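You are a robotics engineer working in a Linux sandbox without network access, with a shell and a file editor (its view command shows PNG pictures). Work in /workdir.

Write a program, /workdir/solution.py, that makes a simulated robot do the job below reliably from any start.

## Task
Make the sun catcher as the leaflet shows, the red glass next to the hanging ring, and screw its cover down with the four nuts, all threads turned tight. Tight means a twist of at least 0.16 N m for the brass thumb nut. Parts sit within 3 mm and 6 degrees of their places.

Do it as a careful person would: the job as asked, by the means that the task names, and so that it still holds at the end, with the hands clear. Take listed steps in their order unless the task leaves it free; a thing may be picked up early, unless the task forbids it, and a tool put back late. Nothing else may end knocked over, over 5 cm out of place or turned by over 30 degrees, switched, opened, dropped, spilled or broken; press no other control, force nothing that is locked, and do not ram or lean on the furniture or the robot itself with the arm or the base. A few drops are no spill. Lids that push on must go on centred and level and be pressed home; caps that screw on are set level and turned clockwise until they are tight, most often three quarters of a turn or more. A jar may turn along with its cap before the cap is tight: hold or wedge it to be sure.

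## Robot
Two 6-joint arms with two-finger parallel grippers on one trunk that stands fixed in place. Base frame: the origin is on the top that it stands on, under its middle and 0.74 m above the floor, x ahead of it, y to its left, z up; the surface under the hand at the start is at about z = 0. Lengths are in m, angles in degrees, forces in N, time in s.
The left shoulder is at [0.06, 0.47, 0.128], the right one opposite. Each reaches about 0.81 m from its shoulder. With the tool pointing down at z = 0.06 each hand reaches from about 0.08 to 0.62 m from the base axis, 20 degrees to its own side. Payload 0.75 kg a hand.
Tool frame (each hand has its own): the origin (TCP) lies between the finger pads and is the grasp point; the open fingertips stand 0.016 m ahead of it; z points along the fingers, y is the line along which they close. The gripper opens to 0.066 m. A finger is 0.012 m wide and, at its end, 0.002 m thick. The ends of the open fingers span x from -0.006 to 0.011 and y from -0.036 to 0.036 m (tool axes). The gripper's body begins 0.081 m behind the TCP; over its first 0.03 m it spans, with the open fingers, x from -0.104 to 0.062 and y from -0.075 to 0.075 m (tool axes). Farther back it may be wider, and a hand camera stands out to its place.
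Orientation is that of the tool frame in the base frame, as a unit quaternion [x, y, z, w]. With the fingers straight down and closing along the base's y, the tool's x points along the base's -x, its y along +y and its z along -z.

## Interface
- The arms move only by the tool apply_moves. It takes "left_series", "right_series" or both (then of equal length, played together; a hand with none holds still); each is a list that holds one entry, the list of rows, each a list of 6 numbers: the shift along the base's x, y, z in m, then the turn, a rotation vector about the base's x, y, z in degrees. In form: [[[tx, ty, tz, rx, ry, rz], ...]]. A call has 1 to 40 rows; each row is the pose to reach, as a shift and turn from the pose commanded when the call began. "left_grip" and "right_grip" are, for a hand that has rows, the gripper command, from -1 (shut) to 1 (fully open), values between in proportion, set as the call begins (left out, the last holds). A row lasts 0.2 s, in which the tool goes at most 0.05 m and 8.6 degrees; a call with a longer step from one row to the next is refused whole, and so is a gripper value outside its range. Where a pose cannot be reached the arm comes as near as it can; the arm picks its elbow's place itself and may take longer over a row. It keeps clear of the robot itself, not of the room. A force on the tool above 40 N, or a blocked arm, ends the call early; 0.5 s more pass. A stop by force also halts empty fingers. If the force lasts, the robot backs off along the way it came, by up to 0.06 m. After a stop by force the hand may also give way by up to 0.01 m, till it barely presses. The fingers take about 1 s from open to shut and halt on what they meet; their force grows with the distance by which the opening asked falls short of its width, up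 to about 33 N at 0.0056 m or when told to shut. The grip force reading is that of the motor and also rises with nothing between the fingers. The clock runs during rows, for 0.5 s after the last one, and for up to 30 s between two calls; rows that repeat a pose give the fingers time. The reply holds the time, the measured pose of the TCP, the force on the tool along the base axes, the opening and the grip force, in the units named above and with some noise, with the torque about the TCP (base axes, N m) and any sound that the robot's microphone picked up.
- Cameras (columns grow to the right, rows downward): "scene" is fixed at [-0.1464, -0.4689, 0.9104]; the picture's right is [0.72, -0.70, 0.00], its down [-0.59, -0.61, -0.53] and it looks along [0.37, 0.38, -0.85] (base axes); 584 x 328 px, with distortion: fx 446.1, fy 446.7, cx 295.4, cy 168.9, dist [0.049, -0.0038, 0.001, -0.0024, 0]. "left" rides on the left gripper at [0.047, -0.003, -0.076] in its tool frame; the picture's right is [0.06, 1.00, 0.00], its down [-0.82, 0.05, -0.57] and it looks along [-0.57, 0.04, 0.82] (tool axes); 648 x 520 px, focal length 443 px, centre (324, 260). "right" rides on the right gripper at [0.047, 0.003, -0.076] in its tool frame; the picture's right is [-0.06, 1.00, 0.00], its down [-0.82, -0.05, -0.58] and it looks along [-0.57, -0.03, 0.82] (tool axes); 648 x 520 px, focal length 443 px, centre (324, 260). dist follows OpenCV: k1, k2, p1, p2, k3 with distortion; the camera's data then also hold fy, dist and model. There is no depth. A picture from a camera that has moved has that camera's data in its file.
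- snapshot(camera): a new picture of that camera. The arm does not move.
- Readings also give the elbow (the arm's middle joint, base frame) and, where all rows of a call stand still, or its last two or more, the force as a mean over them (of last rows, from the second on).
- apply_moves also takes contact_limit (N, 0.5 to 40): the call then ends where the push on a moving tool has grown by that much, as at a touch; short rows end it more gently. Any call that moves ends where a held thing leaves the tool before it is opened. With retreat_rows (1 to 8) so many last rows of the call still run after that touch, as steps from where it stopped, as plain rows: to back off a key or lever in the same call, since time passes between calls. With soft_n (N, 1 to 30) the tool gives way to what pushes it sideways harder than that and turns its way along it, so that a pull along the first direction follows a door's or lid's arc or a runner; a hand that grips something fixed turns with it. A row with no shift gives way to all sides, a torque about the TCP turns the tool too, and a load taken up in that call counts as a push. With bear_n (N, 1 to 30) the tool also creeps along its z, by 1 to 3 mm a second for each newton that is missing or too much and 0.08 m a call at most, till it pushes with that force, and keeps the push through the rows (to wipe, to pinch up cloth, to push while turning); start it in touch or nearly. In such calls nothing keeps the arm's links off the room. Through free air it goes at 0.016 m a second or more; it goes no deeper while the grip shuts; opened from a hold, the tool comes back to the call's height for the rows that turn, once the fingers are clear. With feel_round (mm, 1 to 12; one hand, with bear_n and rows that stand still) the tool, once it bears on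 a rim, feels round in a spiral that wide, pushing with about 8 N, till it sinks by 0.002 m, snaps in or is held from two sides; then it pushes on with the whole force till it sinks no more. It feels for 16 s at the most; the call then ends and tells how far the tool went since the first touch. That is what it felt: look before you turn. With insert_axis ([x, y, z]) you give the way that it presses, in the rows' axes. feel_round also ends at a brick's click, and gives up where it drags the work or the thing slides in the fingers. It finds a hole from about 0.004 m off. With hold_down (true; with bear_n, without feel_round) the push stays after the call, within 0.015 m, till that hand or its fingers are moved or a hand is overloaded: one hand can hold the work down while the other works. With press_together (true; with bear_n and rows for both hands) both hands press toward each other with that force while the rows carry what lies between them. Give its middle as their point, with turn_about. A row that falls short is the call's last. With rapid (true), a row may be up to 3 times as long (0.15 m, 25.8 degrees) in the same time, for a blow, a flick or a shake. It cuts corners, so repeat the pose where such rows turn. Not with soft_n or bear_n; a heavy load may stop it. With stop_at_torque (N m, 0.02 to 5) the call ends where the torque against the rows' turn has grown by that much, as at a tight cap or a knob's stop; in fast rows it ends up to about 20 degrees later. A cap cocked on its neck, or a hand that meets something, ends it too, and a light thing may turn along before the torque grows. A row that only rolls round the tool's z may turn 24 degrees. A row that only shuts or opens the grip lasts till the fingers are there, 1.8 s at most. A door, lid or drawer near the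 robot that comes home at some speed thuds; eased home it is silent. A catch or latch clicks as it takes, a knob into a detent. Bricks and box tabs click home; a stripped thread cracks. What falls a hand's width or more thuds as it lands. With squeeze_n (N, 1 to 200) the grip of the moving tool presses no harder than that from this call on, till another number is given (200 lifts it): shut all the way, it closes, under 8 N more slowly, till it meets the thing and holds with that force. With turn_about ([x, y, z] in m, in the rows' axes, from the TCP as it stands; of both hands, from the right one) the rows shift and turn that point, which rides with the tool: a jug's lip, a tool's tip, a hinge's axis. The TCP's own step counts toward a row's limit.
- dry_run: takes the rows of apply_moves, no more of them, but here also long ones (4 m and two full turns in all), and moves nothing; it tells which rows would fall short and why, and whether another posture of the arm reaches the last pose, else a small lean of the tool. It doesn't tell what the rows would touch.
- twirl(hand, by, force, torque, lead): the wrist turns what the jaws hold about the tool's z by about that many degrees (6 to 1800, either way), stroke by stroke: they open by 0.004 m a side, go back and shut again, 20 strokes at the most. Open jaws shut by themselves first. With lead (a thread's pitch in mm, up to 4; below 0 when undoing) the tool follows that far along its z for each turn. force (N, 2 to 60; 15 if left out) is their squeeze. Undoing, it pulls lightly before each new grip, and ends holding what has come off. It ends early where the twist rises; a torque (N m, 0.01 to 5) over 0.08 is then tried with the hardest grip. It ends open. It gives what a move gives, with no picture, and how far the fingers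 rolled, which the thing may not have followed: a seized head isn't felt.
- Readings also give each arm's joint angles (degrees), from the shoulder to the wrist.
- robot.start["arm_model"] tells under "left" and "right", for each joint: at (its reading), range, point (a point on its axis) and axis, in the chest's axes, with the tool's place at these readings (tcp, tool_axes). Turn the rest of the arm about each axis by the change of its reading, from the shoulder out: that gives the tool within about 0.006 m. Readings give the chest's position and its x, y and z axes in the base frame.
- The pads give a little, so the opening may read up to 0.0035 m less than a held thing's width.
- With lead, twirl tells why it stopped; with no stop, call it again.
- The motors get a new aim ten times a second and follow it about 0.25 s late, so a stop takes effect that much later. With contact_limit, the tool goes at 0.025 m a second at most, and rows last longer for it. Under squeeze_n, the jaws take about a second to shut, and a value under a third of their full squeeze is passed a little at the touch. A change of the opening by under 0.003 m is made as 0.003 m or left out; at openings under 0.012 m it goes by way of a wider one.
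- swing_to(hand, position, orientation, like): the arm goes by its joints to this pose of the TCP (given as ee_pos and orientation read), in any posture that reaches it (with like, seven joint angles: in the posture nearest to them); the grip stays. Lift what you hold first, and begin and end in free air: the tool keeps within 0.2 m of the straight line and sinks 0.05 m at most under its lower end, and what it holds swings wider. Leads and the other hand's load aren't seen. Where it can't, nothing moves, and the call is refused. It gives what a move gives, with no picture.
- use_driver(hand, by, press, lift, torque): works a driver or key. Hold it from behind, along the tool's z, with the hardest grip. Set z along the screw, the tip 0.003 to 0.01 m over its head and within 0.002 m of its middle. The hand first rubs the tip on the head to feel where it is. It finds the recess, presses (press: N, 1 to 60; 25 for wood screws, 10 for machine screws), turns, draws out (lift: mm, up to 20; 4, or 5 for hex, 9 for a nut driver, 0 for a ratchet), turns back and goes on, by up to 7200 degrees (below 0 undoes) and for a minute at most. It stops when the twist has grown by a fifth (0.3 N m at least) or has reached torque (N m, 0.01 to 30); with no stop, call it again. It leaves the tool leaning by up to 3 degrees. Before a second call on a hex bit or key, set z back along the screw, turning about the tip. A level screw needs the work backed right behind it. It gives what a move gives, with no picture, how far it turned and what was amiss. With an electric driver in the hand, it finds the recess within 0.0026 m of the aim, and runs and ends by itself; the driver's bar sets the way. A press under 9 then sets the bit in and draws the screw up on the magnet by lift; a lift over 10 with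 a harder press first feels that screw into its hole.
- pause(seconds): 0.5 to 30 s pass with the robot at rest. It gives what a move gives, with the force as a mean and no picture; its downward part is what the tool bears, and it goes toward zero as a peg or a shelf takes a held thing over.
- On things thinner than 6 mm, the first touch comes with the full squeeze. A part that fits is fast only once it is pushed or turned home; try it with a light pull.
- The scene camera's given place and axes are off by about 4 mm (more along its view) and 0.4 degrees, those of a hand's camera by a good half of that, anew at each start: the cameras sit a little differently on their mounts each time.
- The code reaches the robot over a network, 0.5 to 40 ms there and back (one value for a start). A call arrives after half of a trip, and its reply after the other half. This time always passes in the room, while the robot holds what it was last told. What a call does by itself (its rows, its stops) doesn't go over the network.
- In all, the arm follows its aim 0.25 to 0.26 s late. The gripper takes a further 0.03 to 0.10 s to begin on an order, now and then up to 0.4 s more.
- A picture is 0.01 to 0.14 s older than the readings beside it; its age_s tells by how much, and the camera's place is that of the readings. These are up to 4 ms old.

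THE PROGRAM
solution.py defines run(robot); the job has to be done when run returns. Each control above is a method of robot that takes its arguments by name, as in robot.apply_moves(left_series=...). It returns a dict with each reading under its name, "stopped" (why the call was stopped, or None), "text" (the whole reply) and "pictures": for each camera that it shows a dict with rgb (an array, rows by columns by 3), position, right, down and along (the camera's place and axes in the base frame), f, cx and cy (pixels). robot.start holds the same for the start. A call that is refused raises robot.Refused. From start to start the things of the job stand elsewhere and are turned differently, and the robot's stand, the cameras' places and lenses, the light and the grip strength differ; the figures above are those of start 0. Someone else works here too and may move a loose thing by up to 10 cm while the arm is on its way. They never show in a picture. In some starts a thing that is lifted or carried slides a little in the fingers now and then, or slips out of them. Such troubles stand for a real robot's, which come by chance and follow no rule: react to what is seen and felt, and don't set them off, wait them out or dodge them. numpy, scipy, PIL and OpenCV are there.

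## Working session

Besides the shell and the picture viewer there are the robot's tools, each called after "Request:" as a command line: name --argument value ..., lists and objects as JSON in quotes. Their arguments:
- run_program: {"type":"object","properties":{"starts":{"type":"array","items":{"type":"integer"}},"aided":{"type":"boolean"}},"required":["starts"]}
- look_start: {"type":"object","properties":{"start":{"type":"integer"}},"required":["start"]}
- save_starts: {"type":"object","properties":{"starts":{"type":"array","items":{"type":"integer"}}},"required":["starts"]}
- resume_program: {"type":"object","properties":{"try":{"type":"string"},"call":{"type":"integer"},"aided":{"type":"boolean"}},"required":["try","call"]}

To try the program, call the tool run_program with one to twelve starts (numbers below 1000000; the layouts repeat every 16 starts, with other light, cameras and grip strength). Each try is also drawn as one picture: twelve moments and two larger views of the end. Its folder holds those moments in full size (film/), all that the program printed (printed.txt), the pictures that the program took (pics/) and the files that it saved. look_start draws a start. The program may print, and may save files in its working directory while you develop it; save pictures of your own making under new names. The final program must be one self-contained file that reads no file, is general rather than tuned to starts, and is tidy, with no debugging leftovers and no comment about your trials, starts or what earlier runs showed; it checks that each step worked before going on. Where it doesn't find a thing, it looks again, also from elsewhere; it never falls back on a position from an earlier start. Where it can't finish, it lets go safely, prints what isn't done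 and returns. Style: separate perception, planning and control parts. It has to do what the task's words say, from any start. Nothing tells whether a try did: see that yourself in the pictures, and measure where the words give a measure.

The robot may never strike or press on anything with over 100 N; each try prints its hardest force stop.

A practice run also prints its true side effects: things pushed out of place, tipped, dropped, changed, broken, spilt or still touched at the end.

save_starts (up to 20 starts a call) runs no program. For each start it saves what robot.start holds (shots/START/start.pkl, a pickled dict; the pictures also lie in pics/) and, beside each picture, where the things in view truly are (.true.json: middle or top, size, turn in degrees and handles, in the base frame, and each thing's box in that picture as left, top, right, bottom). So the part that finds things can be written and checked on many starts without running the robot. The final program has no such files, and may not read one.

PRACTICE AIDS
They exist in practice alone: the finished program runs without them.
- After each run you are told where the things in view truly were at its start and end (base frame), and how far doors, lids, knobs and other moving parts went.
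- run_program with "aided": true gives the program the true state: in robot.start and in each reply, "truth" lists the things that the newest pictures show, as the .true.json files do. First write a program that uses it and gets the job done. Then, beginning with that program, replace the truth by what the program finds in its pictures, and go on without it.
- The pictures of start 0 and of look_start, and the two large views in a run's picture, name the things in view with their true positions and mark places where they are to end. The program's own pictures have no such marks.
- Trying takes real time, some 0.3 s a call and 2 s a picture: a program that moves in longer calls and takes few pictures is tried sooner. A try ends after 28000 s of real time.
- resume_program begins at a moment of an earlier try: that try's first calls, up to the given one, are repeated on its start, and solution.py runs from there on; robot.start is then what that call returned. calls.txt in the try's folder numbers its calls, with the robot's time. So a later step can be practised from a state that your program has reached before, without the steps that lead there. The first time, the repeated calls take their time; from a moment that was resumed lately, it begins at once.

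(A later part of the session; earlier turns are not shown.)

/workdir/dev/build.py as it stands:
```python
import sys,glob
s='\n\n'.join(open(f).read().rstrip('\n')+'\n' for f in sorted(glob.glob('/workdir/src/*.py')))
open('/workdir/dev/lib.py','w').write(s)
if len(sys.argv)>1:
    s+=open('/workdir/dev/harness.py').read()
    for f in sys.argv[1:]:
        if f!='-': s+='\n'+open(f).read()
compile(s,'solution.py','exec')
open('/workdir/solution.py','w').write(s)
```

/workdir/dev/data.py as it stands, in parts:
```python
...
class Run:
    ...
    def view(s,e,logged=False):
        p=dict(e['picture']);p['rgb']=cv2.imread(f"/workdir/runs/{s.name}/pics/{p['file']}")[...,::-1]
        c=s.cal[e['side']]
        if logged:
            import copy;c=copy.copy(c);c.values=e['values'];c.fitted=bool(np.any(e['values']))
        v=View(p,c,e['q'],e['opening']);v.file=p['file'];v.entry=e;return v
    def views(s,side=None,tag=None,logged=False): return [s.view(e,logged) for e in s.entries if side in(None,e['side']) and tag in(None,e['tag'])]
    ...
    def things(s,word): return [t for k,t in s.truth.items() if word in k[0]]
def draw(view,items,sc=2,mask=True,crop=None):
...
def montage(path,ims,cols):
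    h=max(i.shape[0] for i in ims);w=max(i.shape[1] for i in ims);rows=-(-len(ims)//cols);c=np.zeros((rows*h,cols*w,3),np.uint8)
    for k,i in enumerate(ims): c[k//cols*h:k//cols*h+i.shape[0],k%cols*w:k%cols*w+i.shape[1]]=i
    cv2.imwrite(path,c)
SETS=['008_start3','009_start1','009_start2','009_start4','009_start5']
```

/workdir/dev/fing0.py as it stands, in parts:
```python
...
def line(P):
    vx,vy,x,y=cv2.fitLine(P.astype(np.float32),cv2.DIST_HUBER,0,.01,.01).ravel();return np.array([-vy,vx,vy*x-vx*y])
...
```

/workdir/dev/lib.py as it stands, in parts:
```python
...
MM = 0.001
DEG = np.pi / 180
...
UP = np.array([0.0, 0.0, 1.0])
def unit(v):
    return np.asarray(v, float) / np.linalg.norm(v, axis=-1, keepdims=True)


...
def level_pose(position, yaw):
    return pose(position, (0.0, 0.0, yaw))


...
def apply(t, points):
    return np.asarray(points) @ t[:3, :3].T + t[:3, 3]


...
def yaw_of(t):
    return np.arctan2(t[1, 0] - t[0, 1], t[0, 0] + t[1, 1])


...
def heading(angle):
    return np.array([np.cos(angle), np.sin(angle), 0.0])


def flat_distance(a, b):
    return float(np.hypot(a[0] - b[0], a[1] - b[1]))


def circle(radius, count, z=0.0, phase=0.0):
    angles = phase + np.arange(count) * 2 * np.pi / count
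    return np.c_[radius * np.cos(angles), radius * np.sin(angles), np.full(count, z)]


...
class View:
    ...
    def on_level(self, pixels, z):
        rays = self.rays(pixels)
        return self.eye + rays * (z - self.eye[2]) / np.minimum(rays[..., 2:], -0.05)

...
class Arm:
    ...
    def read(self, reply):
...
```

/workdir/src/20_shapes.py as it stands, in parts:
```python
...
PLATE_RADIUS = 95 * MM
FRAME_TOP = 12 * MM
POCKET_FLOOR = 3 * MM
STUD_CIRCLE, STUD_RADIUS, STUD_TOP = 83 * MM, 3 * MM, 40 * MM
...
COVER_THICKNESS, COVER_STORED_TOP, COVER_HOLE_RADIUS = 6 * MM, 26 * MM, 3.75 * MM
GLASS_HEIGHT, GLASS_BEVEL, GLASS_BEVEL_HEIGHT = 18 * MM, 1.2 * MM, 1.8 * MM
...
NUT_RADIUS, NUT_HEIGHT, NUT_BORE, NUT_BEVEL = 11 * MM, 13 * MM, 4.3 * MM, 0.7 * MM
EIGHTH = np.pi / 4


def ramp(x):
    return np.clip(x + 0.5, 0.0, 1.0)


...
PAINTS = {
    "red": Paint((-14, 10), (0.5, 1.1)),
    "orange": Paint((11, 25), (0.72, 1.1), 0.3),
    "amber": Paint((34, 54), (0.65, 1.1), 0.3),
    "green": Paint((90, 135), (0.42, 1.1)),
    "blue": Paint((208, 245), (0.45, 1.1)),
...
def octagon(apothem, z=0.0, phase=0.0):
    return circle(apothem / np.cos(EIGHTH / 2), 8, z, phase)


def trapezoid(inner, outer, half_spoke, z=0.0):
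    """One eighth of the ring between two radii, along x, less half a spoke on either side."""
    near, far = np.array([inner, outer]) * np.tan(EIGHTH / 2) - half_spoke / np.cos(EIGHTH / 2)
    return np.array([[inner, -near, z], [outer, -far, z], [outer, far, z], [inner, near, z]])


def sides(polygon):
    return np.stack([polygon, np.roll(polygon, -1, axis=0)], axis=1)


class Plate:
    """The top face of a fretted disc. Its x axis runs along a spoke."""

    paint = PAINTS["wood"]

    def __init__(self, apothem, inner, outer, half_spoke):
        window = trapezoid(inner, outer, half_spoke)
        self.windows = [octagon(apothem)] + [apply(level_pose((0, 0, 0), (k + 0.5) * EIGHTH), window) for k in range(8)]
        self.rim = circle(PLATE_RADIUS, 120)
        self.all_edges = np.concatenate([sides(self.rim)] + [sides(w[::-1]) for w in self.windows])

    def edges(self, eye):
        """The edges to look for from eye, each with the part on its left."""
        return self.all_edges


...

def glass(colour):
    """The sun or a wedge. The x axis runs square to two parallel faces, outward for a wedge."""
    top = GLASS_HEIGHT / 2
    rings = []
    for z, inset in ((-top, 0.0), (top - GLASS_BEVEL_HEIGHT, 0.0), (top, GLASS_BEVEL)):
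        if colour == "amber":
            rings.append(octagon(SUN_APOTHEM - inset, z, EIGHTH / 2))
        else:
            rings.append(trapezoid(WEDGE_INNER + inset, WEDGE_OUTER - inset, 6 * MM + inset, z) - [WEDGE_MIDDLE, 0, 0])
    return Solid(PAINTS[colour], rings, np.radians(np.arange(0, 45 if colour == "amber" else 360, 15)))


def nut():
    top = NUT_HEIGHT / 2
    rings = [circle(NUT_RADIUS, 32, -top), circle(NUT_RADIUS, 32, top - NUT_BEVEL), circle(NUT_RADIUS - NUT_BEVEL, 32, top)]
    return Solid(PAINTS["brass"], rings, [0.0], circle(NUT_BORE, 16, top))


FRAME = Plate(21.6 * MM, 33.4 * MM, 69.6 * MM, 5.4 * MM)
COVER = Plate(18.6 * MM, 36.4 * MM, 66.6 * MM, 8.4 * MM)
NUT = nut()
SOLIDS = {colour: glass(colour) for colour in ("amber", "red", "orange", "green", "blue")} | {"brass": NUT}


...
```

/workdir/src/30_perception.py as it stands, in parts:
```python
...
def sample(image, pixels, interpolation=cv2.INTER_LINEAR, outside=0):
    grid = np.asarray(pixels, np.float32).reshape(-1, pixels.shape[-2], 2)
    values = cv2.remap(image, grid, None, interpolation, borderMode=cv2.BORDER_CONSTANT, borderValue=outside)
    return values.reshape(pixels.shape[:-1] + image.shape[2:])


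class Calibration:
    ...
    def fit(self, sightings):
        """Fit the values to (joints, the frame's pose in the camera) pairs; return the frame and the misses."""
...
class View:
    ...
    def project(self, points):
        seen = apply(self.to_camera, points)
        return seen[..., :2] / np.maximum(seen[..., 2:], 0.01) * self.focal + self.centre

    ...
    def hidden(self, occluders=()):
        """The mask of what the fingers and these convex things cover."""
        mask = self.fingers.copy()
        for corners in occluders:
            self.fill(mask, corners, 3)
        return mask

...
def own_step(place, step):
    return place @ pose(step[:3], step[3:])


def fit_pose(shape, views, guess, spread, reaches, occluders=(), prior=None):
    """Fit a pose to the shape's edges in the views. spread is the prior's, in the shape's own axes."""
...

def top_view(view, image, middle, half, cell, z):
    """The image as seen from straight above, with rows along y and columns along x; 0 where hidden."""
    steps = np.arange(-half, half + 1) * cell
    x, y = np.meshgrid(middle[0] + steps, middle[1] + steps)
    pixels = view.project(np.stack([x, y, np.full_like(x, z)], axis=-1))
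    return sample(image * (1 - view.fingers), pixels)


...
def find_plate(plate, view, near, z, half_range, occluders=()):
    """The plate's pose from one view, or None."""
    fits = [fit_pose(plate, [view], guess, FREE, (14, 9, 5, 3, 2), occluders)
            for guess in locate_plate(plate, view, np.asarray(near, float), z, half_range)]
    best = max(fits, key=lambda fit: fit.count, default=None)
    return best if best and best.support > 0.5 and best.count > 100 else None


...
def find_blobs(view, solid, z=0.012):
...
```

View /workdir/start0/pics/000_scene.png

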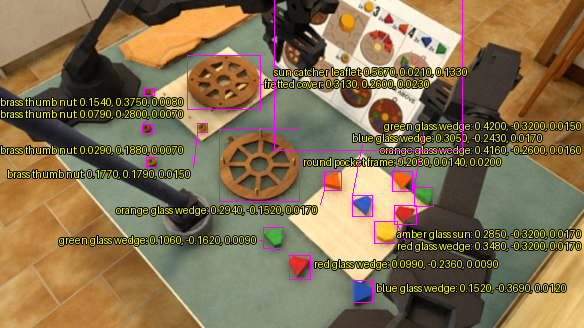

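```bash
cd /workdir && cat dev/reach0.py && ls shots/0 shots/0/pics && cat shots/0/pics/*scene.true.json | head -c 3000; cat runs/011_start1/printed.txt | tail -50
```

```text
from data import *
import json,glob
st=pickle.load(open('../shots/0/start.pkl','rb'));k=Kinematics(st,'right');print(k.points,k.tool[:3,3],np.degrees(k.limits).T)
for z in(.03,.05,.07,.09,.12,.2):
    out=[]
    for lean in(0,3,6,12):
        for r in np.arange(.66,.4,-.002):
            T=hand_pose(k.shoulder*[1,1,0]+[r,0,z],0,-lean*DEG);q=k.solve(T,k.seed(T))
            if q is not None and k.allowed(q): out.append((round(r,3),int(q[2]/DEG)));break
    print(z,out)
for s in range(16):
    T={}
    for f in glob.glob(f'../shots/{s}/**/*.true.json',recursive=True):
        for t in json.load(open(f)): T[t['name']]=t
    st=pickle.load(open(f'../shots/{s}/start.pkl','rb'));sh={a:Kinematics(st,a).shoulder for a in('left','right')}
    F=T['round pocket frame'];y=F['yaw']*DEG+np.pi/2;c=np.array(F['centre'])+heading(y)*.0105
    studs=[c+heading(y+(2*i+1)*EIGHTH)*.083 for i in range(4)];pk=[c+heading(y+(i+.5)*EIGHTH)*.0515 for i in range(8)]
    Lf=T.get('sun catcher leaflet',{'centre':0,'yaw':0})
    print(s,'c',c[:2]*1e3,'pocket R max %.0f'%(1e3*max(flat_distance(p,sh['right']) for p in pk)),'studs L',np.sort([flat_distance(p,sh['left']) for p in studs]).round(3)*1e3,'best of both %.0f'%(1e3*max(min(flat_distance(p,v) for v in sh.values()) for p in studs)),Lf['centre'],Lf['yaw'],np.round(st['left_ee_pos'],2),np.round(st['right_ee_pos'],2))
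shots/0:
pics
start.pkl

shots/0/pics:
000_left.json
000_left.png
000_left.true.json
000_right.json
000_right.png
000_right.true.json
000_scene.json
000_scene.png
000_scene.true.json
{"time_s": 0.0, "things": [{"name": "round pocket frame", "centre": [0.208, 0.014, 0.02], "size": [0.19, 0.211, 0.04], "yaw": 0.0, "tilt": 0, "foot_top_z": [0.0, 0.04], "box": [219, 129, 299, 201]}, {"name": "amber glass sun", "centre": [0.285, -0.32, 0.017], "size": [0.042, 0.042, 0.018], "yaw": -80.0, "tilt": 0, "foot_top_z": [0.008, 0.026], "box": [374, 221, 397, 243]}, {"name": "orange glass wedge", "centre": [0.294, -0.152, 0.017], "size": [0.035, 0.044, 0.018], "yaw": -37.0, "tilt": 0, "foot_top_z": [0.008, 0.026], "box": [324, 171, 341, 190]}, {"name": "red glass wedge", "centre": [0.348, -0.32, 0.017], "size": [0.035, 0.044, 0.018], "yaw": -79.0, "tilt": 0, "foot_top_z": [0.008, 0.026], "box": [394, 205, 416, 224]}, {"name": "red glass wedge", "centre": [0.099, -0.236, 0.009], "size": [0.035, 0.044, 0.018], "yaw": -82.0, "tilt": 0, "foot_top_z": [0.0, 0.018], "box": [289, 255, 310, 279]}, {"name": "orange glass wedge", "centre": [0.416, -0.26, 0.016], "size": [0.035, 0.044, 0.018], "yaw": -84.0, "tilt": 19, "foot_top_z": [-0.001, 0.032], "box": [392, 171, 412, 191]}, {"name": "green glass wedge", "centre": [0.106, -0.162, 0.009], "size": [0.035, 0.044, 0.018], "yaw": 64.0, "tilt": 0, "foot_top_z": [0.0, 0.018], "box": [263, 227, 283, 248]}, {"name": "blue glass wedge", "centre": [0.305, -0.243, 0.017], "size": [0.035, 0.044, 0.018], "yaw": -180.0, "tilt": 0, "foot_top_z": [0.008, 0.026], "box": [352, 195, 372, 216]}, {"name": "blue glass wedge", "centre": [0.152, -0.369, 0.012], "size": [0.035, 0.044, 0.018], "yaw": 136.0, "tilt": 18, "foot_top_z": [-0.004, 0.029], "box": [353, 280,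 372, 302]}, {"name": "green glass wedge", "centre": [0.42, -0.32, 0.015], "size": [0.035, 0.044, 0.018], "yaw": -68.0, "tilt": 14, "foot_top_z": [-0.001, 0.03], "box": [414, 187, 433, 206]}, {"name": "fretted cover", "centre": [0.313, 0.26, 0.023], "size": [0.19, 0.19, 0.006], "yaw": -90.0, "tilt": 0, "foot_top_z": [0.02, 0.026], "box": [187, 55, 260, 109]}, {"name": "brass thumb nut", "centre": [0.154, 0.375, 0.008], "size": [0.023, 0.023, 0.013], "yaw": -124.0, "tilt": 20, "foot_top_z": [-0.003, 0.02], "box": [144, 88, 154, 95]}, {"name": "brass thumb nut", "centre": [0.079, 0.28, 0.007], "size": [0.023, 0.023, 0.013], "yaw": 77.0, "tilt": 0, "foot_top_z": [0.0, 0.013], "box": [142, 124, 152, 133]}, {"name": "brass thumb nut", "centre": [0.029, 0.188, 0.007], "size": [0.023, 0.023, 0.013], "yaw": -143.0, "tilt": 0, "foot_top_z": [0.0, 0.013], "box": [146, 157, 157, 167]}, {"name": "brass thumb nut", "centre": [0.177, 0.179, 0.015], "size": [0.023, 0.023, 0.013], "yaw": -90.0, "tilt": 0, "foot_top_z": [0.008, 0.021], "box": [197, 123, 207, 132]}, {"name": "sun catcher leaflet", "centre": [0.567, 0.021, 0.133], "size": [0.42, 0.193, 0.265], "yaw": -89.0, "tilt": 0, "foot_top_z": [0.0, 0.265], "box": [274, -2, 462, 150]}]}  after [-0.05  0.78  1.75  4.06 -5.14  0.47] slip [-1.28  0.68  2.31  3.48 -3.25  1.62] frame [-0.94 -0.44  0.1   0.03 -0.02 -1.95]
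  placed [ 0.5   0.71 -0.8   2.59 -1.29  0.26] sup 0.82
red found [ 414.53 -348.02   15.83] tilt 1 sup 0.92
  pre [ 0.5   0.01  0.16  0.02 -0.2  -0.01] sup 0.85 arm [ 0.01 -0.27  0.51 -0.15 -0.11  0.06]
  at [ 0.33  0.06 -0.69]
  opening 33.9 force 33.4
  held [-0.42  0.08 -0.01  0.85 -0.88 -0.34] sup 0.92 vis 0.77 sd [0.03 0.04 0.09 0.18 0.39 0.11]
  hover [-2.13 -0.24 25.98 -0.48 -0.2   0.42] sup 0.85 0.97 n 351
  hover [ 1.16 -1.21 12.55 -0.61  0.93 -0.02] sup 0.87 0.94 n 300
  hover [ 0.8  -1.24  8.16 -0.68 -0.01 -0.2 ] sup 0.92 0.96 n 336
  feel ['the right tool went since the first touch: [0.0003, -0.0001, -0.0002]'] [-0.09 -0.26  7.99] t 111
  after [-0.84  1.82 -2.5   7.32 -0.72 -1.3 ] slip [-1.46  0.2   2.06  3.06 -6.15  1.16] frame [0.51 0.02 0.25 0.03 0.01 0.28]
  placed [ 0.15  1.01 -0.65  4.38 -0.16 -0.65] sup 0.86
red found [ 229.11 -225.56   15.91] tilt 1 sup 0.94
  pre [-0.13 -0.17  0.5   0.6   1.51 -0.08] sup 0.97 arm [ 0.42  0.39  1.22  0.15 -0.13 -0.39]
  at [-0.71  0.24 -0.44]
  opening 33.9 force 33.5
  held [-0.47  0.12  0.13  0.9  -0.64  0.19] sup 0.94 vis 0.77 sd [0.03 0.04 0.09 0.19 0.4  0.11]
  hover [ 2.09  0.76 39.79  1.05 -2.72 -0.09] sup 0.75 0.94 n 286
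  hover [ 0.5   0.06 10.65 -0.04  2.98  0.67] sup 0.81 0.80 n 198
  hover [-0.69  0.81  1.27  2.17 -1.62 -0.7 ] sup 0.89 0.95 n 237
  feel ['the right tool went since the first touch: [0.0008, 0.0003, 0.0001]'] [0.84 1.8  8.25] t 153
  after [-0.22  1.38 -1.3   2.9  -1.68 -1.33] slip [ 0.42 -0.05 -0.41 -0.71  1.35 -0.56] frame [ 1.03  0.66 -0.17  0.02  0.03  0.05]
  placed [ 0.06  0.68 -0.37  2.18 -2.71 -1.06] sup 0.93
orange found [ 340.5  -153.57   17.08] tilt 1 sup 0.99
  pre [-0.14  0.2  -0.16 -0.23 -0.24 -0.07] sup 0.98 arm [-0.67 -0.3   0.2  -0.07 -0.3  -0.11]
  at [ 0.9  -0.23 -0.25]
  opening 33.9 force 33.0
  held [-1.86  0.29  1.26 -6.82 -2.61 -2.51] sup 0.92 vis 0.79 sd [0.03 0.04 0.09 0.24 0.51 0.17]
  hover [-0.6  -0.24 28.05 -0.58  2.58 -0.03] sup 0.67 0.91 n 180
  hover [ 0.9  -0.94  9.02 -0.47  0.42  0.03] sup 0.65 0.92 n 189
  hover [-0.34 -0.23  8.87 -1.03  0.69 -0.65] sup 0.66 0.78 n 145
  feel ['the right tool went since the first touch: [0.0007, 0.0019, -0.0057]'] [0.54 1.4  7.97] t 192
  after [ 2.24 -1.36 -1.66 -3.52  2.06 -0.97] slip [-2.03 -1.27  1.99  4.79  0.92  1.71] frame [ 2.72  1.49 -0.13 -0.19 -0.2  -2.5 ]
  placed [ 2.44 -2.35 -4.81 -0.87  0.8  -0.28] sup 0.86
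orange found [ 446.82 -266.76   15.33] tilt 1 sup 0.94
  pre [-0.22  0.12  0.3  -4.3  -4.7  -0.82] sup 0.76 arm [-0.64 -0.06  1.34 -0.19 -0.07  0.06]
  at [-0.62 -0.48 -1.33]
  opening 33.9 force 33.3
  held [ 0.2  -0.46  0.63  0.54 -5.86 -0.68] sup 0.96 vis 0.78 sd [0.03 0.03 0.08 0.2  0.42 0.1 ]
Traceback (most recent call last):
  File "solution.py", line 907, in run
    (globals().get('experiment') or _plain_run)(r)
    ~~~~~~~~~~~~~~~~~~~~~~~~~~~~~~~~~~~~~~~~~~~^^^
  File "solution.py", line 986, in experiment
    a.move(shifted(a.tool,[0,0,max(0,over(.055)[2,3]-a.tool[2,3])]),over(.055),over(.026))
    ~~~~~~^^^^^^^^^^^^^^^^^^^^^^^^^^^^^^^^^^^^^^^^^^^^^^^^^^^^^^^^^^^^^^^^^^^^^^^^^^^^^^^^
  File "solution.py", line 853, in move
    raise Trouble(f"the {self.side} arm cannot reach {np.round(target[:3, 3], 3)}")
<run_path>.Trouble: the right arm cannot reach [0.33 0.08 0.09]
```

```bash
cd /workdir/dev && python - <<'E'
import re
s=open('reach0.py').read()
s=s.replace("for t in json.load(open(f)): T[t['name']]=t","J=json.load(open(f))\n        for t in (J['things'] if isinstance(J,dict) else J): T[t['name']]=t")
open('reach0.py','w').write(s)
E
python reach0.py
```

```text
[[ 0.06 -0.47  0.08]
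 [ 0.06 -0.47  0.13]
 [ 0.09 -0.46  0.43]
 [ 0.27 -0.37  0.46]
 [ 0.36 -0.33  0.47]
 [ 0.36 -0.33  0.37]] [ 0.36 -0.33  0.27] [[-175. -104.    2. -175. -105. -175.]
 [ 175.   70.  178.  175.  126.  175.]]
0.03 [(np.float64(0.596), 18), (np.float64(0.606), 19), (np.float64(0.616), 21), (np.float64(0.638), 19)]
0.05 [(np.float64(0.592), 19), (np.float64(0.602), 20), (np.float64(0.614), 15), (np.float64(0.634), 20)]
0.07 [(np.float64(0.588), 17), (np.float64(0.598), 19), (np.float64(0.61), 13), (np.float64(0.63), 19)]
0.09 [(np.float64(0.582), 19), (np.float64(0.594), 14), (np.float64(0.604), 17), (np.float64(0.626), 15)]
0.12 [(np.float64(0.574), 16), (np.float64(0.584), 18), (np.float64(0.594), 19), (np.float64(0.616), 19)]
0.2 [(np.float64(0.54), 18), (np.float64(0.55), 19), (np.float64(0.562), 16), (np.float64(0.584), 17)]
0 c [208.   24.5] pocket R max 568 studs L [397. 439. 512. 545.] best of both 483 [0.567, 0.021, 0.133] -89.0 [0.35 0.04 0.21] [ 0.36 -0.33  0.27]
1 c [344.54  19.08] pocket R max 616 studs L [455. 514. 564. 613.] best of both 558 0 0 [0.35 0.05 0.21] [ 0.3  -0.19  0.26]
2 c [309.31  22.  ] pocket R max 603 studs L [430. 513. 527. 596.] best of both 516 0 0 [0.34 0.09 0.21] [ 0.37 -0.2   0.21]
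3 c [285.86  16.72] pocket R max 587 studs L [424. 508. 518. 589.] best of both 508 [0.565, -0.025, 0.133] -88.0 [0.35 0.03 0.21] [ 0.31 -0.28  0.29]
4 c [351.46   6.08] pocket R max 610 studs L [466. 543. 565. 630.] best of both 543 0 0 [0.33 0.13 0.21] [ 0.29 -0.2   0.27]
5 c [289.46  10.08] pocket R max 584 studs L [434. 501. 539. 595.] best of both 504 0 0 [0.35 0.04 0.21] [ 0.35 -0.22  0.21]
6 c [342.46 -30.08] pocket R max 573 studs L [498. 551. 609. 653.] best of both 551 [0.631, -0.024, 0.133] -92.0 [0.29 0.   0.21] [ 0.27 -0.23  0.32]
7 c [308.   -49.31] pocket R max 537 studs L [506. 538. 622. 648.] best of both 538 0 0 [0.35 0.06 0.21] [ 0.34 -0.24  0.21]
8 c [358.47   8.73] pocket R max 614 studs L [470. 533. 578. 630.] best of both 557 0 0 [0.35 0.04 0.21] [ 0.28 -0.22  0.29]
9 c [296.47  23.73] pocket R max 598 studs L [429. 481. 541. 583.] best of both 531 [0.615, -0.005, 0.133] -91.0 [0.35 0.05 0.21] [ 0.34 -0.31  0.28]
10 c [339.64  -8.23] pocket R max 591 studs L [471. 558. 563. 637.] best of both 558 [0.622, 0.067, 0.133] -91.0 [0.35 0.05 0.21] [ 0.35 -0.23  0.21]
11 c [312.5    6.82] pocket R max 591 studs L [448. 512. 555. 608.] best of both 520 0 0 [0.35 0.06 0.21] [ 0.36 -0.33  0.24]
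12 c [334.4   26.54] pocket R max 619 studs L [439. 520. 535. 604.] best of both 539 0 0 [0.34 0.08 0.21] [ 0.38 -0.25  0.21]
13 c [289.63  -4.49] pocket R max 570 studs L [449. 509. 557. 607.] best of both 509 0 0 [0.29 0.05 0.27] [ 0.41 -0.3   0.21]
14 c [272.47  10.27] pocket R max 577 studs L [427. 490. 536. 587.] best of both 496 0 0 [0.28 0.05 0.26] [ 0.31 -0.17  0.27]
15 c [324.5   5. ] pocket R max 595 studs L [456. 519. 563. 615.] best of both 527 0 0 [0.38 0.17 0.21] [ 0.36 -0.22  0.24]
```

```bash
cd /workdir
cd dev && cat > tab0.py <<'E'
from data import *
ims=[]
for n in SETS[:4]:
    r=Run(n);vs=r.views(tag='survey');print(n,len(vs),[ (e['tag']) for e in r.entries].count('cal'))
    ims+=[draw(v,[],1,False) for v in (vs[0],vs[len(vs)//2],r.views(tag='cal')[0])]
montage('a.png',[cv2.resize(i,None,fx=.7,fy=.7,interpolation=cv2.INTER_AREA) for i in ims],4)
E
python tab0.py; cat x_data.py | head -20; cat cal2.py
```

```text
008_start3 15 14
009_start1 15 13
009_start2 15 14
009_start4 15 13
def experiment(robot):
    L=Arm(robot,'left');R=Arm(robot,'right')
    truth={}
    def see(a,tag):
        a.tag=tag;a.look()
        for t in LOG[-1]['truth']: truth[(t['name'],tuple(t['centre']))]=t
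    def go(a,p,yaw,pitch,tag,**kw):
        try:
            T=hand_pose(p,yaw*DEG,pitch*DEG);a.move(T,**kw)
            pass
            see(a,tag);return True
        except Trouble as e:
            print('TROUBLE',tag,np.round(p,3),yaw,e,extra(a.reply));return False
    go(L,[.22,.30,.22],-30,10,'survey')
    for a,sg in((R,-1),(L,1)):
        for p,yaw,pitch in(((.34,.33,.22),0,15),((.22,.33,.22),-10,20),((.15,.26,.22),-100,15),((.17,.18,.2),-130,10),((.22,.18,.22),-30,15),((.33,.15,.22),0,10),((.24,.1,.22),-60,10)):
            go(a,[p[0],p[1]*sg,p[2]],yaw*sg,pitch,'survey')
        F=[t for k,t in truth.items() if 'frame' in k[0]][0]['centre']
        az=np.degrees(np.arctan2(F[1]-.47*sg,F[0]-.06))
        for dy,z,back,pitch in((0,.17,.03,10),(-70,.10,.01,0),(70,.10,.01,0),(0,.09,.0,0),(0,.10,.2,-25),(0,.22,.12,0),(130*sg,.12,.02,10)):
from data import *
out={}
for name in SETS:
    R=Run(name);F=R.things('frame')[0]
    for side in('right','left'):
        S=[];t=time.time();ims=[]
        for v in R.views(side,'cal'):
            f=find_plate(FRAME,v,F['centre'],FRAME_TOP,.06)
            if f is None: print('miss',v.file);continue
            k=np.round((F['yaw']*DEG-yaw_of(f.place))/EIGHTH);T=f.place@level_pose((0,0,0),k*EIGHTH)
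            S.append((v.q,v.to_camera@T));ims.append(draw(v,[(FRAME,T)],.8));print('%.2f/%.2f/%d'%(f.in_sight,f.support,f.count),end=' ')
        c=R.cal[side];fr,m=c.fit(S)
        print('\n',name,side,'t%.1f'%(time.time()-t),'frame',fr[:2,3]*1e3,F['centre'][:2],'%.1f'%(yaw_of(fr)/DEG),F['yaw'],'miss',m,'\n   ',c.values[:8]/DEG,c.values[8:]*U)
        out[name,side]=(c.values,S,fr)
montage('/workdir/dev/a.png',ims,3)
pickle.dump(out,open('/workdir/dev/cal2.pkl','wb'))
```

View /workdir/dev/a.png

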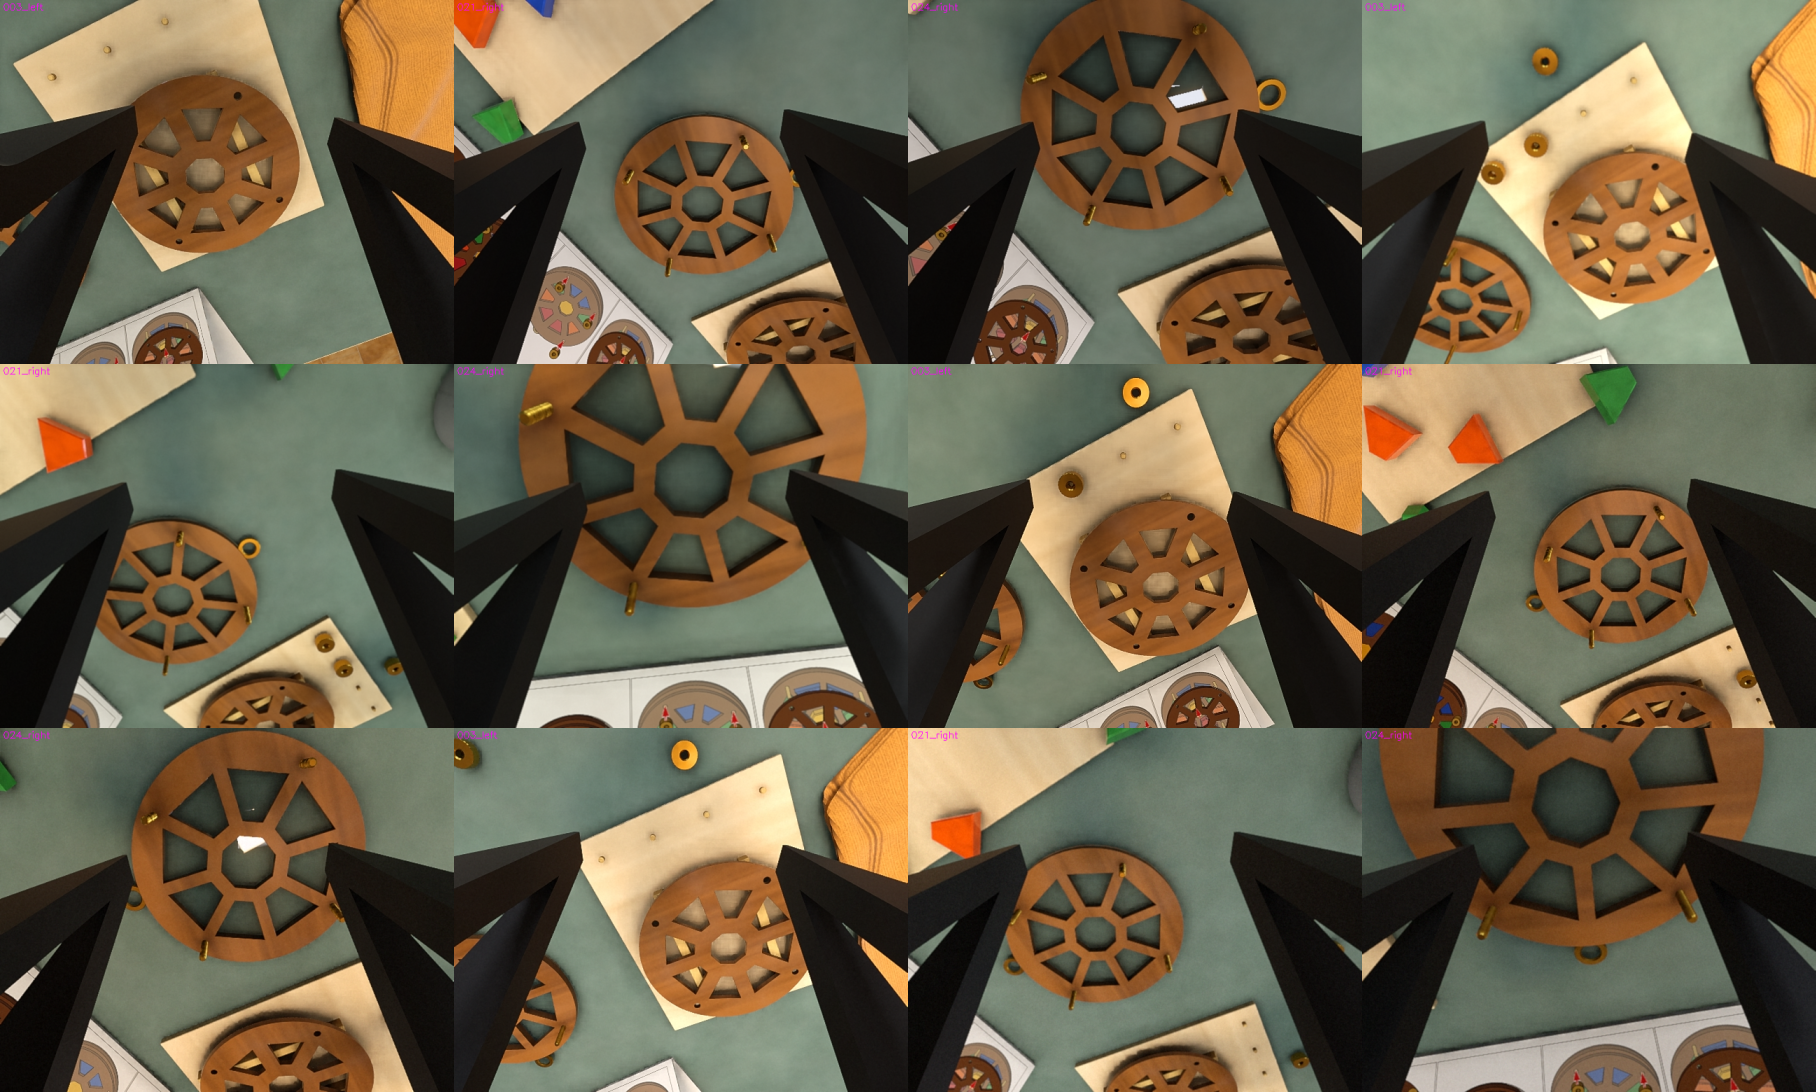

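```bash
cd /workdir && python - <<'E'
s=open('src/20_shapes.py').read()
s=s.replace('''class Plate:
    """The top face of a fretted disc. Its x axis runs along a spoke."""

    paint = PAINTS["wood"]

    def __init__(self, apothem, inner, outer, half_spoke):
        window = trapezoid(inner, outer, half_spoke)
        self.windows = [octagon(apothem)] + [apply(level_pose((0, 0, 0), (k + 0.5) * EIGHTH), window) for k in range(8)]
        self.rim = circle(PLATE_RADIUS, 120)
        self.all_edges = np.concatenate([sides(self.rim)] + [sides(w[::-1]) for w in self.windows])

    def edges(self, eye):
        """The edges to look for from eye, each with the part on its left."""
        return self.all_edges
''','''def outside_by(polygon, points):
    """Roughly how far points lie outside a convex, anticlockwise polygon, seen from above."""
    normals = unit(np.cross(np.roll(polygon, -1, axis=0) - polygon, UP))
    return (points @ normals.T - (polygon * normals).sum(axis=1)).max(axis=-1)


class Plate:
    """The top face of a fretted disc. Its x axis runs along a spoke.

    Windows 0 to 7 go round from that spoke and window 8 is in the middle. Glass stands
    out of those that are filled.
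    """

    paint = PAINTS["wood"]

    def __init__(self, apothem, inner, outer, half_spoke, filled=()):
        window = trapezoid(inner, outer, half_spoke)
        self.windows = [apply(level_pose((0, 0, 0), (k + 0.5) * EIGHTH), window) for k in range(8)] + [octagon(apothem)]
        self.filled = [self.windows[k] for k in filled]
        self.rim = circle(PLATE_RADIUS, 120)
        whole = np.concatenate([sides(w[::-1]) for w in self.windows])
        cuts = np.linspace(whole[:, 0], whole[:, 1], 7, axis=1)
        self.all_edges = np.concatenate([sides(self.rim), np.stack([cuts[:, :-1], cuts[:, 1:]], axis=2).reshape(-1, 2, 3)])

    def edges(self, eye):
        """The edges to look for from eye, each with the part on its left."""
        middles = self.all_edges.mean(axis=1)
        sight = middles + (eye - middles) / max(eye[2], 0.03) * np.array([5 * MM, 9 * MM])[:, None, None]
        clear = np.ones(len(middles), bool)
        for window in self.filled:
            clear &= (outside_by(window, sight) > 0.8 * MM).all(axis=0)
        return self.all_edges[clear]
''')
s=s.replace('''def glass(colour):
    """The sun or a wedge. The x axis runs square to two parallel faces, outward for a wedge."""
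    top = GLASS_HEIGHT / 2
    rings = []
    for z, inset in ((-top, 0.0),''','''def glass(colour, sunk=0.0):
    """The sun or a wedge, less its sunk foot. The x axis runs square to two parallel faces, outward for a wedge."""
    top = GLASS_HEIGHT / 2
    rings = []
    for z, inset in ((sunk - top, 0.0),''')
s=s.replace('''FRAME = Plate(21.6 * MM, 33.4 * MM, 69.6 * MM, 5.4 * MM)
''','''def frame_with(filled):
    return Plate(21.6 * MM, 33.4 * MM, 69.6 * MM, 5.4 * MM, filled)


FRAME = frame_with(())
''')
s=s.replace('''NUT = nut()
SOLIDS = {colour: glass(colour) for colour in ("amber", "red", "orange", "green", "blue")} | {"brass": NUT}
''','''COLOURS = ("amber", "red", "orange", "green", "blue")
SOLIDS = {colour: glass(colour) for colour in COLOURS} | {"brass": nut()}
SEATED = {colour: glass(colour, FRAME_TOP - POCKET_FLOOR) for colour in COLOURS} | {"brass": nut()}
''')
s=s.replace('''EIGHTH = np.pi / 4
''','''LEAFLET_WIDTH, LEAFLET_DEPTH, LEAFLET_HEIGHT = 0.42, 0.193, 0.265
EIGHTH = np.pi / 4
''')
open('src/20_shapes.py','w').write(s)
s=open('src/30_perception.py').read()
s=s.replace('''def top_view(view''','''def refit(shape, views, guess, spread, starts, occluders=()):
    """The best of several fits, begun at these steps away from the guess."""
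    fits = [fit_pose(shape, views, guess, spread, (5, 3, 2), occluders)]
    fits += [fit_pose(shape, views, own_step(guess, step), spread, (11, 7, 4, 3, 2), occluders, guess) for step in starts]
    return max(fits, key=lambda fit: fit.count)


def around(*steps):
    """No step, and each of these (millimetres and degrees) either way."""
    steps = np.array(steps) * np.repeat([MM, DEG], 3)
    return np.concatenate([np.zeros((1, 6)), steps, -steps])


def top_view(view''')
s+='''

def hole_evidence(view, cover):
    """How much more the odd spokes of the cover look drilled than the even ones."""
    evidence = 0.0
    for k in range(8):
        middle = heading(k * EIGHTH) * STUD_CIRCLE
        pixels = np.stack([view.project(apply(cover, middle + circle(r * COVER_HOLE_RADIUS, 12))) for r in (0.5, 1.7)])
        if not sample(view.fingers, pixels, cv2.INTER_NEAREST, 1).any():
            hole, wood = sample(view.rgb, pixels)
            evidence += np.linalg.norm(hole - wood.mean(axis=0), axis=1).mean() / np.linalg.norm(wood.mean(axis=0)) * (-1) ** (k + 1)
    return evidence


def paper_likeness(view):
    hue, saturation, value = np.moveaxis(view.hsv, -1, 0)
    greenish = ramp((60 - np.abs(hue - 140)) / 10) * ramp((saturation - 0.07) / 0.03)
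    return (ramp((0.2 - saturation) / 0.06) * ramp((value - 0.42) / 0.1) * (1 - greenish)).astype(np.float32)


def locate_leaflet(views):
    """The middle of the leaflet's front foot, with x pointing into the leaflet, or None."""
    middle, cell, half, size = np.array([0.5, 0.0]), 5 * MM, 100, 54
    paper = np.clip(sum(top_view(view, 2 * paper_likeness(view) - 1, middle, half, cell, 0.0) for view in views), -1, 1)
    end, found = LEAFLET_WIDTH / 2, []
    for yaw in np.radians(np.arange(-20, 21, 2.5)):
        template = np.zeros((2 * size + 1,) * 2, np.float32)
        for near, far, side, value in ((-0.02, 0.012, end + 0.05, -1), (0.0, 0.02, end, 1)):
            corners = apply(level_pose((0, 0, 0), yaw), [[near, -side, 0], [far, -side, 0], [far, side, 0], [near, side, 0]])
            cv2.fillPoly(template, [np.round((corners[:, :2] / cell + size) * 16).astype(np.int32)], value, shift=4)
        template[template < 0] *= (template > 0).sum() / (template < 0).sum()
        _, score, _, at = cv2.minMaxLoc(cv2.matchTemplate(paper, template, cv2.TM_CCORR) / np.abs(template).sum())
        found.append((score, level_pose(np.r_[middle + (np.array(at) + size - half) * cell, 0.0], yaw)))
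    score, place = max(found, key=lambda f: f[0])
    return place if score > 0.3 else None


def shades(view, points):
    """The colour at these places without its brightness; nan where it is hidden."""
    pixels = view.project(points)[None]
    rgb = sample(cv2.GaussianBlur(view.rgb, (0, 0), 2), pixels)[0] + 1
    return np.where(sample(view.fingers, pixels, cv2.INTER_NEAREST, 1)[0, :, None], np.nan, rgb / rgb.sum(axis=1, keepdims=True))
'''
open('src/30_perception.py','w').write(s)
E
python dev/build.py; cd dev; cat > tab1.py <<'E'
from data import *
C=pickle.load(open('cal2.pkl','rb'))
for n in SETS:
    r=Run(n)
    for sd in('left','right'): r.cal[sd].values=C[n,sd][0];r.cal[sd].fitted=True
    Lf=r.things('leaflet')[0];y=Lf['yaw']*DEG+np.pi/2;foot=np.array(Lf['centre'])-heading(y)*.0965
    out=[]
    for vs in(r.views('right','cal')[:1],r.views('right','cal'),r.views('left','cal'),r.views(tag='cal')+r.views(tag='survey')):
        t=time.time();p=locate_leaflet(vs);out.append(None if p is None else np.r_[(p[:2,3]-foot[:2])*1e3,(yaw_of(p)-y)/DEG].round(0))
    print(n,out,'%.2f'%(time.time()-t))
    cov=r.things('cover')[0];ev=[]
    for v in r.views('left','survey'):
        f=find_plate(COVER,v,cov['centre'],COVER_STORED_TOP,.1);g=find_plate(FRAME,v,cov['centre'],FRAME_TOP,.1)
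        if f: ev.append('%.2f/%.2f h%.2f|%s'%(f.support,f.in_sight,hole_evidence(v,f.place),'%.2f'%g.support if g else '-'))
    print('   cover',ev)
    false={};good={}
    for v in r.views(tag='survey')+r.views(tag='cal'):
        for k,s in SOLIDS.items():
            T=[np.array(t['centre']) for t in r.things(k)]
            for b in find_blobs(v,s):
                if not(.25<b.size<4) : continue
                d=min([flat_distance(b.position,c) for c in T]+[1])
                if d<.03: 
                    if not b.cut: good.setdefault(k,[]).append(b.size)
                    continue
                P=b.position;F=r.things('frame')[0]['centre']
                where='leaflet' if P[0]>foot[0]-.01 and abs(P[1]-foot[1])<.4 else 'frame' if flat_distance(P,F)<.13 else 'cover' if flat_distance(P,cov['centre'])<.13 else 'far' if abs(P[1])>.55 or P[0]>.6 or P[0]<-.1 else 'other'
                if where in('frame','cover','other'): false.setdefault((k,where),[]).append((round(b.size,1),)+(('c',) if b.cut else ())+(tuple((P[:2]*100).astype(int).tolist()) if where=='other' else ()))
    print('   good',{k:'%.1f-%.1f'%(min(v),max(v)) for k,v in good.items()})
    for k,v in false.items(): print('   false',k,len(v),v[:7])
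E
python tab1.py
```

```text
008_start3 [array([ 6., 13., -2.]), array([11., 18., -2.]), array([21., 18.,  0.]), array([16.,  8.,  0.])] 0.22
   cover ['0.98/0.93 h1.95|-', '0.89/0.51 h0.50|-', '0.96/0.62 h1.27|-', '0.93/0.67 h2.15|-', '0.95/0.79 h-2.15|-', '0.95/0.62 h0.59|-', '0.95/0.21 h0.78|0.55']
   good {'amber': '0.5-1.1', 'red': '0.7-1.2', 'orange': '1.0-1.9', 'green': '0.8-1.1', 'blue': '0.8-1.1', 'brass': '0.9-1.0'}
   false ('brass', 'cover') 30 [(np.float64(0.9),), (np.float64(0.3),), (np.float64(0.8),), (np.float64(0.8),), (np.float64(0.7),), (np.float64(0.7),), (np.float64(0.8),)]
   false ('brass', 'frame') 58 [(np.float64(0.7),), (np.float64(0.4),), (np.float64(0.4),), (np.float64(0.4),), (np.float64(0.3),), (np.float64(0.3),), (np.float64(0.3),)]
   false ('brass', 'other') 11 [(np.float64(0.7), 'c', 29, -35), (np.float64(1.2), 36, 46), (np.float64(1.4), 28, 46), (np.float64(0.3), 40, 8), (np.float64(1.0), 'c', 42, 44), (np.float64(2.1), 'c', 32, 48), (np.float64(1.9), 'c', 25, 50)]
   false ('orange', 'other') 2 [(np.float64(0.5), 'c', 44, -24), (np.float64(0.3), 'c', 44, -24)]
   false ('green', 'other') 1 [(np.float64(0.5), 'c', 12, -14)]
   false ('blue', 'other') 1 [(np.float64(0.7), 33, -24)]Traceback (most recent call last):
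  File "/workdir/dev/tab1.py", line 6, in <module>
    Lf=r.things('leaflet')[0];y=Lf['yaw']*DEG+np.pi/2;foot=np.array(Lf['centre'])-heading(y)*.0965
       ~~~~~~~~~~~~~~~~~~~^^^
IndexError: list index out of range
```

```bash
cd /workdir/dev; cat > tab1.py <<'E'
from data import *
C=pickle.load(open('cal2.pkl','rb'));ims=[]
for n in SETS:
    r=Run(n)
    for sd in('left','right'): r.cal[sd].values=C[n,sd][0];r.cal[sd].fitted=True
    out=[]
    for vs in(r.views('right','cal')[:1],r.views('right','cal'),r.views('left','cal'),r.views(tag='cal')+r.views(tag='survey')):
        t=time.time();p=locate_leaflet(vs);out.append(None if p is None else '%.0f %.0f %.0f'%(*(p[:2,3]*1e3),yaw_of(p)/DEG))
    print(n,out);foot=p[:3,3]
    cov=r.things('cover')[0]
    false={};good={}
    for v in r.views(tag='survey')+r.views(tag='cal'):
        for k,s in SOLIDS.items():
            T=[np.array(t['centre']) for t in r.things(k)]
            for b in find_blobs(v,s):
                if not(.5<b.size<3) or b.cut: continue
                d=min([flat_distance(b.position,c) for c in T]+[1])
                G=v.on_level(b.hull[:,0],.012)[:,:2].astype(np.float32)*1e3;rd=cv2.contourArea(G)/np.pi/cv2.minEnclosingCircle(G)[1]**2
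                if d<.025: good.setdefault(k,[]).append((b.size,rd));continue
                P=b.position;F=r.things('frame')[0]['centre']
                where='leaflet' if P[0]>foot[0]-.01 and abs(P[1]-foot[1])<.4 else 'frame' if flat_distance(P,F)<.13 else 'cover' if flat_distance(P,cov['centre'])<.13 else 'far' if abs(P[1])>.55 or P[0]>.6 or P[0]<-.1 else 'other'
                if where in('frame','cover','other'): false.setdefault((k,where),[]).append('%.1f/%.2f'%(b.size,rd)+('@%d,%d'%tuple(P[:2]*100) if where=='other' else ''))
    print('   good',{k:'%d: %.1f-%.1f r%.2f'%(len(v),min(v)[0],max(v)[0],min(x[1] for x in v)) for k,v in good.items()})
    for k,v in false.items():
        v=[x for x in v if float(x.split('/')[1][:4])>.45];print('   false',*k,len(v),*v[:9])
E
python tab1.py
```

```text
008_start3 ['475 -15 0', '480 -10 0', '490 -10 2', '485 -20 2']
   good {'amber': '2: 1.1-1.1 r0.86', 'red': '3: 0.8-1.2 r0.64', 'orange': '5: 1.0-1.9 r0.58', 'green': '10: 0.8-1.1 r0.32', 'blue': '7: 0.8-1.1 r0.43', 'brass': '2: 0.9-1.0 r0.81'}
   false brass cover 10 0.8/0.51 0.7/0.52 0.7/0.48 1.1/0.50 0.7/0.51 0.9/0.60 0.8/0.50 0.7/0.58 0.8/0.66
   false brass frame 5 0.7/0.80 0.8/0.77 0.9/0.83 0.7/0.79 1.1/0.77
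   false brass other 2 1.4/0.66@28,46 2.2/0.53@31,-37
   false amber other 1 0.5/0.54@31,-37
   false red other 0
   false blue other 0
   false orange other 2 1.0/0.59@44,-25 1.0/0.58@39,-24
009_start1 ['525 -75 -2', '530 10 -2', '530 -75 -5', '530 -60 -2']
   good {'brass': '13: 0.6-1.1 r0.49', 'amber': '3: 0.9-1.1 r0.64', 'red': '5: 0.6-1.1 r0.43', 'orange': '13: 0.9-1.2 r0.47', 'green': '10: 1.0-1.1 r0.53', 'blue': '4: 0.9-1.0 r0.58'}
   false amber other 0
   false brass cover 13 0.7/0.53 1.0/0.75 1.0/0.67 0.8/0.59 1.3/0.70 1.3/0.69 1.3/0.54 0.7/0.50 0.8/0.67
   false brass frame 7 1.5/0.80 1.7/0.49 1.4/0.77 1.1/0.80 1.1/0.80 1.0/0.79 1.0/0.87
   false brass other 0
   false red other 0
   false orange other 0
   false green other 1 0.8/0.50@44,-22
009_start2 [None, '515 100 5', '530 75 5', '520 90 7']
   good {'brass': '10: 0.7-1.2 r0.29', 'amber': '4: 0.6-1.2 r0.66', 'red': '3: 0.9-1.1 r0.58', 'blue': '4: 0.8-0.9 r0.42', 'orange': '13: 1.0-1.2 r0.56', 'green': '14: 1.0-1.2 r0.29'}
   false brass frame 10 0.5/0.60 0.7/0.75 0.8/0.80 0.7/0.66 0.7/0.78 0.7/0.77 0.8/0.79 0.8/0.79 0.7/0.80
   false brass cover 26 1.2/0.69 0.7/0.56 1.1/0.57 1.3/0.62 0.7/0.65 0.7/0.58 0.8/0.49 0.9/0.53 1.2/0.66
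   false brass other 1 2.9/0.72@31,-35
   false amber other 0
   false red other 0
   false orange other 0
009_start4 ['535 -5 2', '535 -15 2', '540 -50 2', '540 -60 2']
   good {'brass': '8: 0.8-1.1 r0.58', 'amber': '6: 0.7-1.1 r0.44', 'red': '7: 0.8-1.1 r0.42', 'orange': '14: 0.7-1.2 r0.35', 'blue': '4: 0.9-1.0 r0.57', 'green': '11: 0.8-1.1 r0.43'}
   false brass frame 10 0.5/0.61 0.6/0.72 0.7/0.71 0.6/0.65 0.7/0.75 0.7/0.76 0.8/0.79 0.8/0.80 0.7/0.78
   false brass cover 6 0.7/0.55 0.7/0.61 0.7/0.53 0.7/0.47 0.5/0.60 0.8/0.64
   false brass other 1 1.1/0.64@32,48
   false blue other 0
009_start5 [None, '550 -15 0', '545 -35 0', '545 -15 -2']
   good {'brass': '19: 0.7-1.2 r0.32', 'amber': '3: 0.6-1.1 r0.69', 'red': '7: 0.8-1.1 r0.53', 'orange': '12: 0.6-1.1 r0.34', 'blue': '5: 0.7-1.0 r0.45', 'green': '9: 0.8-1.1 r0.36'}
   false brass cover 19 1.2/0.73 1.1/0.57 0.8/0.46 0.8/0.54 0.8/0.56 1.1/0.67 1.1/0.62 0.7/0.53 1.2/0.62
   false brass frame 9 1.0/0.68 1.0/0.84 0.7/0.70 0.8/0.76 0.7/0.77 1.0/0.80 0.9/0.79 0.7/0.81 0.7/0.77
   false amber other 0
   false red other 0
   false brass other 1 2.9/0.73@33,-36
```

```bash
cd /workdir/dev; cat > tab2.py <<'E'
from data import *
C=pickle.load(open('cal2.pkl','rb'));ims=[]
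for n in SETS:
    r=Run(n)
    for sd in('left','right'): r.cal[sd].values=C[n,sd][0];r.cal[sd].fitted=True
    vs=r.views(tag='cal')+r.views(tag='survey')
    p=sum(top_view(v,2*paper_likeness(v)-1,[.5,0],100,.005,0) for v in vs);w=sum(top_view(v,np.ones_like(v.rgb[...,0]),[.5,0],100,.005,0) for v in vs)
    rgb=sum(np.dstack([top_view(v,v.rgb[...,c],[.5,0],100,.005,0) for c in(2,1,0)]) for v in vs)/np.maximum(w,1)[...,None]
    L=locate_leaflet(vs);P=((apply(L,[[0,-.21,0],[0,.21,0]])[:,:2]-[.5,0])/.005+100)*2
    a=cv2.resize(np.vstack([rgb,np.dstack([(p/np.maximum(w,1))*127+127]*3)]).clip(0,255).astype(np.uint8),None,fx=2,fy=2)
    for o in(0,402): cv2.line(a,tuple((P[0]+[0,o]).astype(int)),tuple((P[1]+[0,o]).astype(int)),(0,0,255))
    ims.append(a[:,60:340])
montage('a.png',ims,5)
E
python tab2.py
```

```text
(no output)
```

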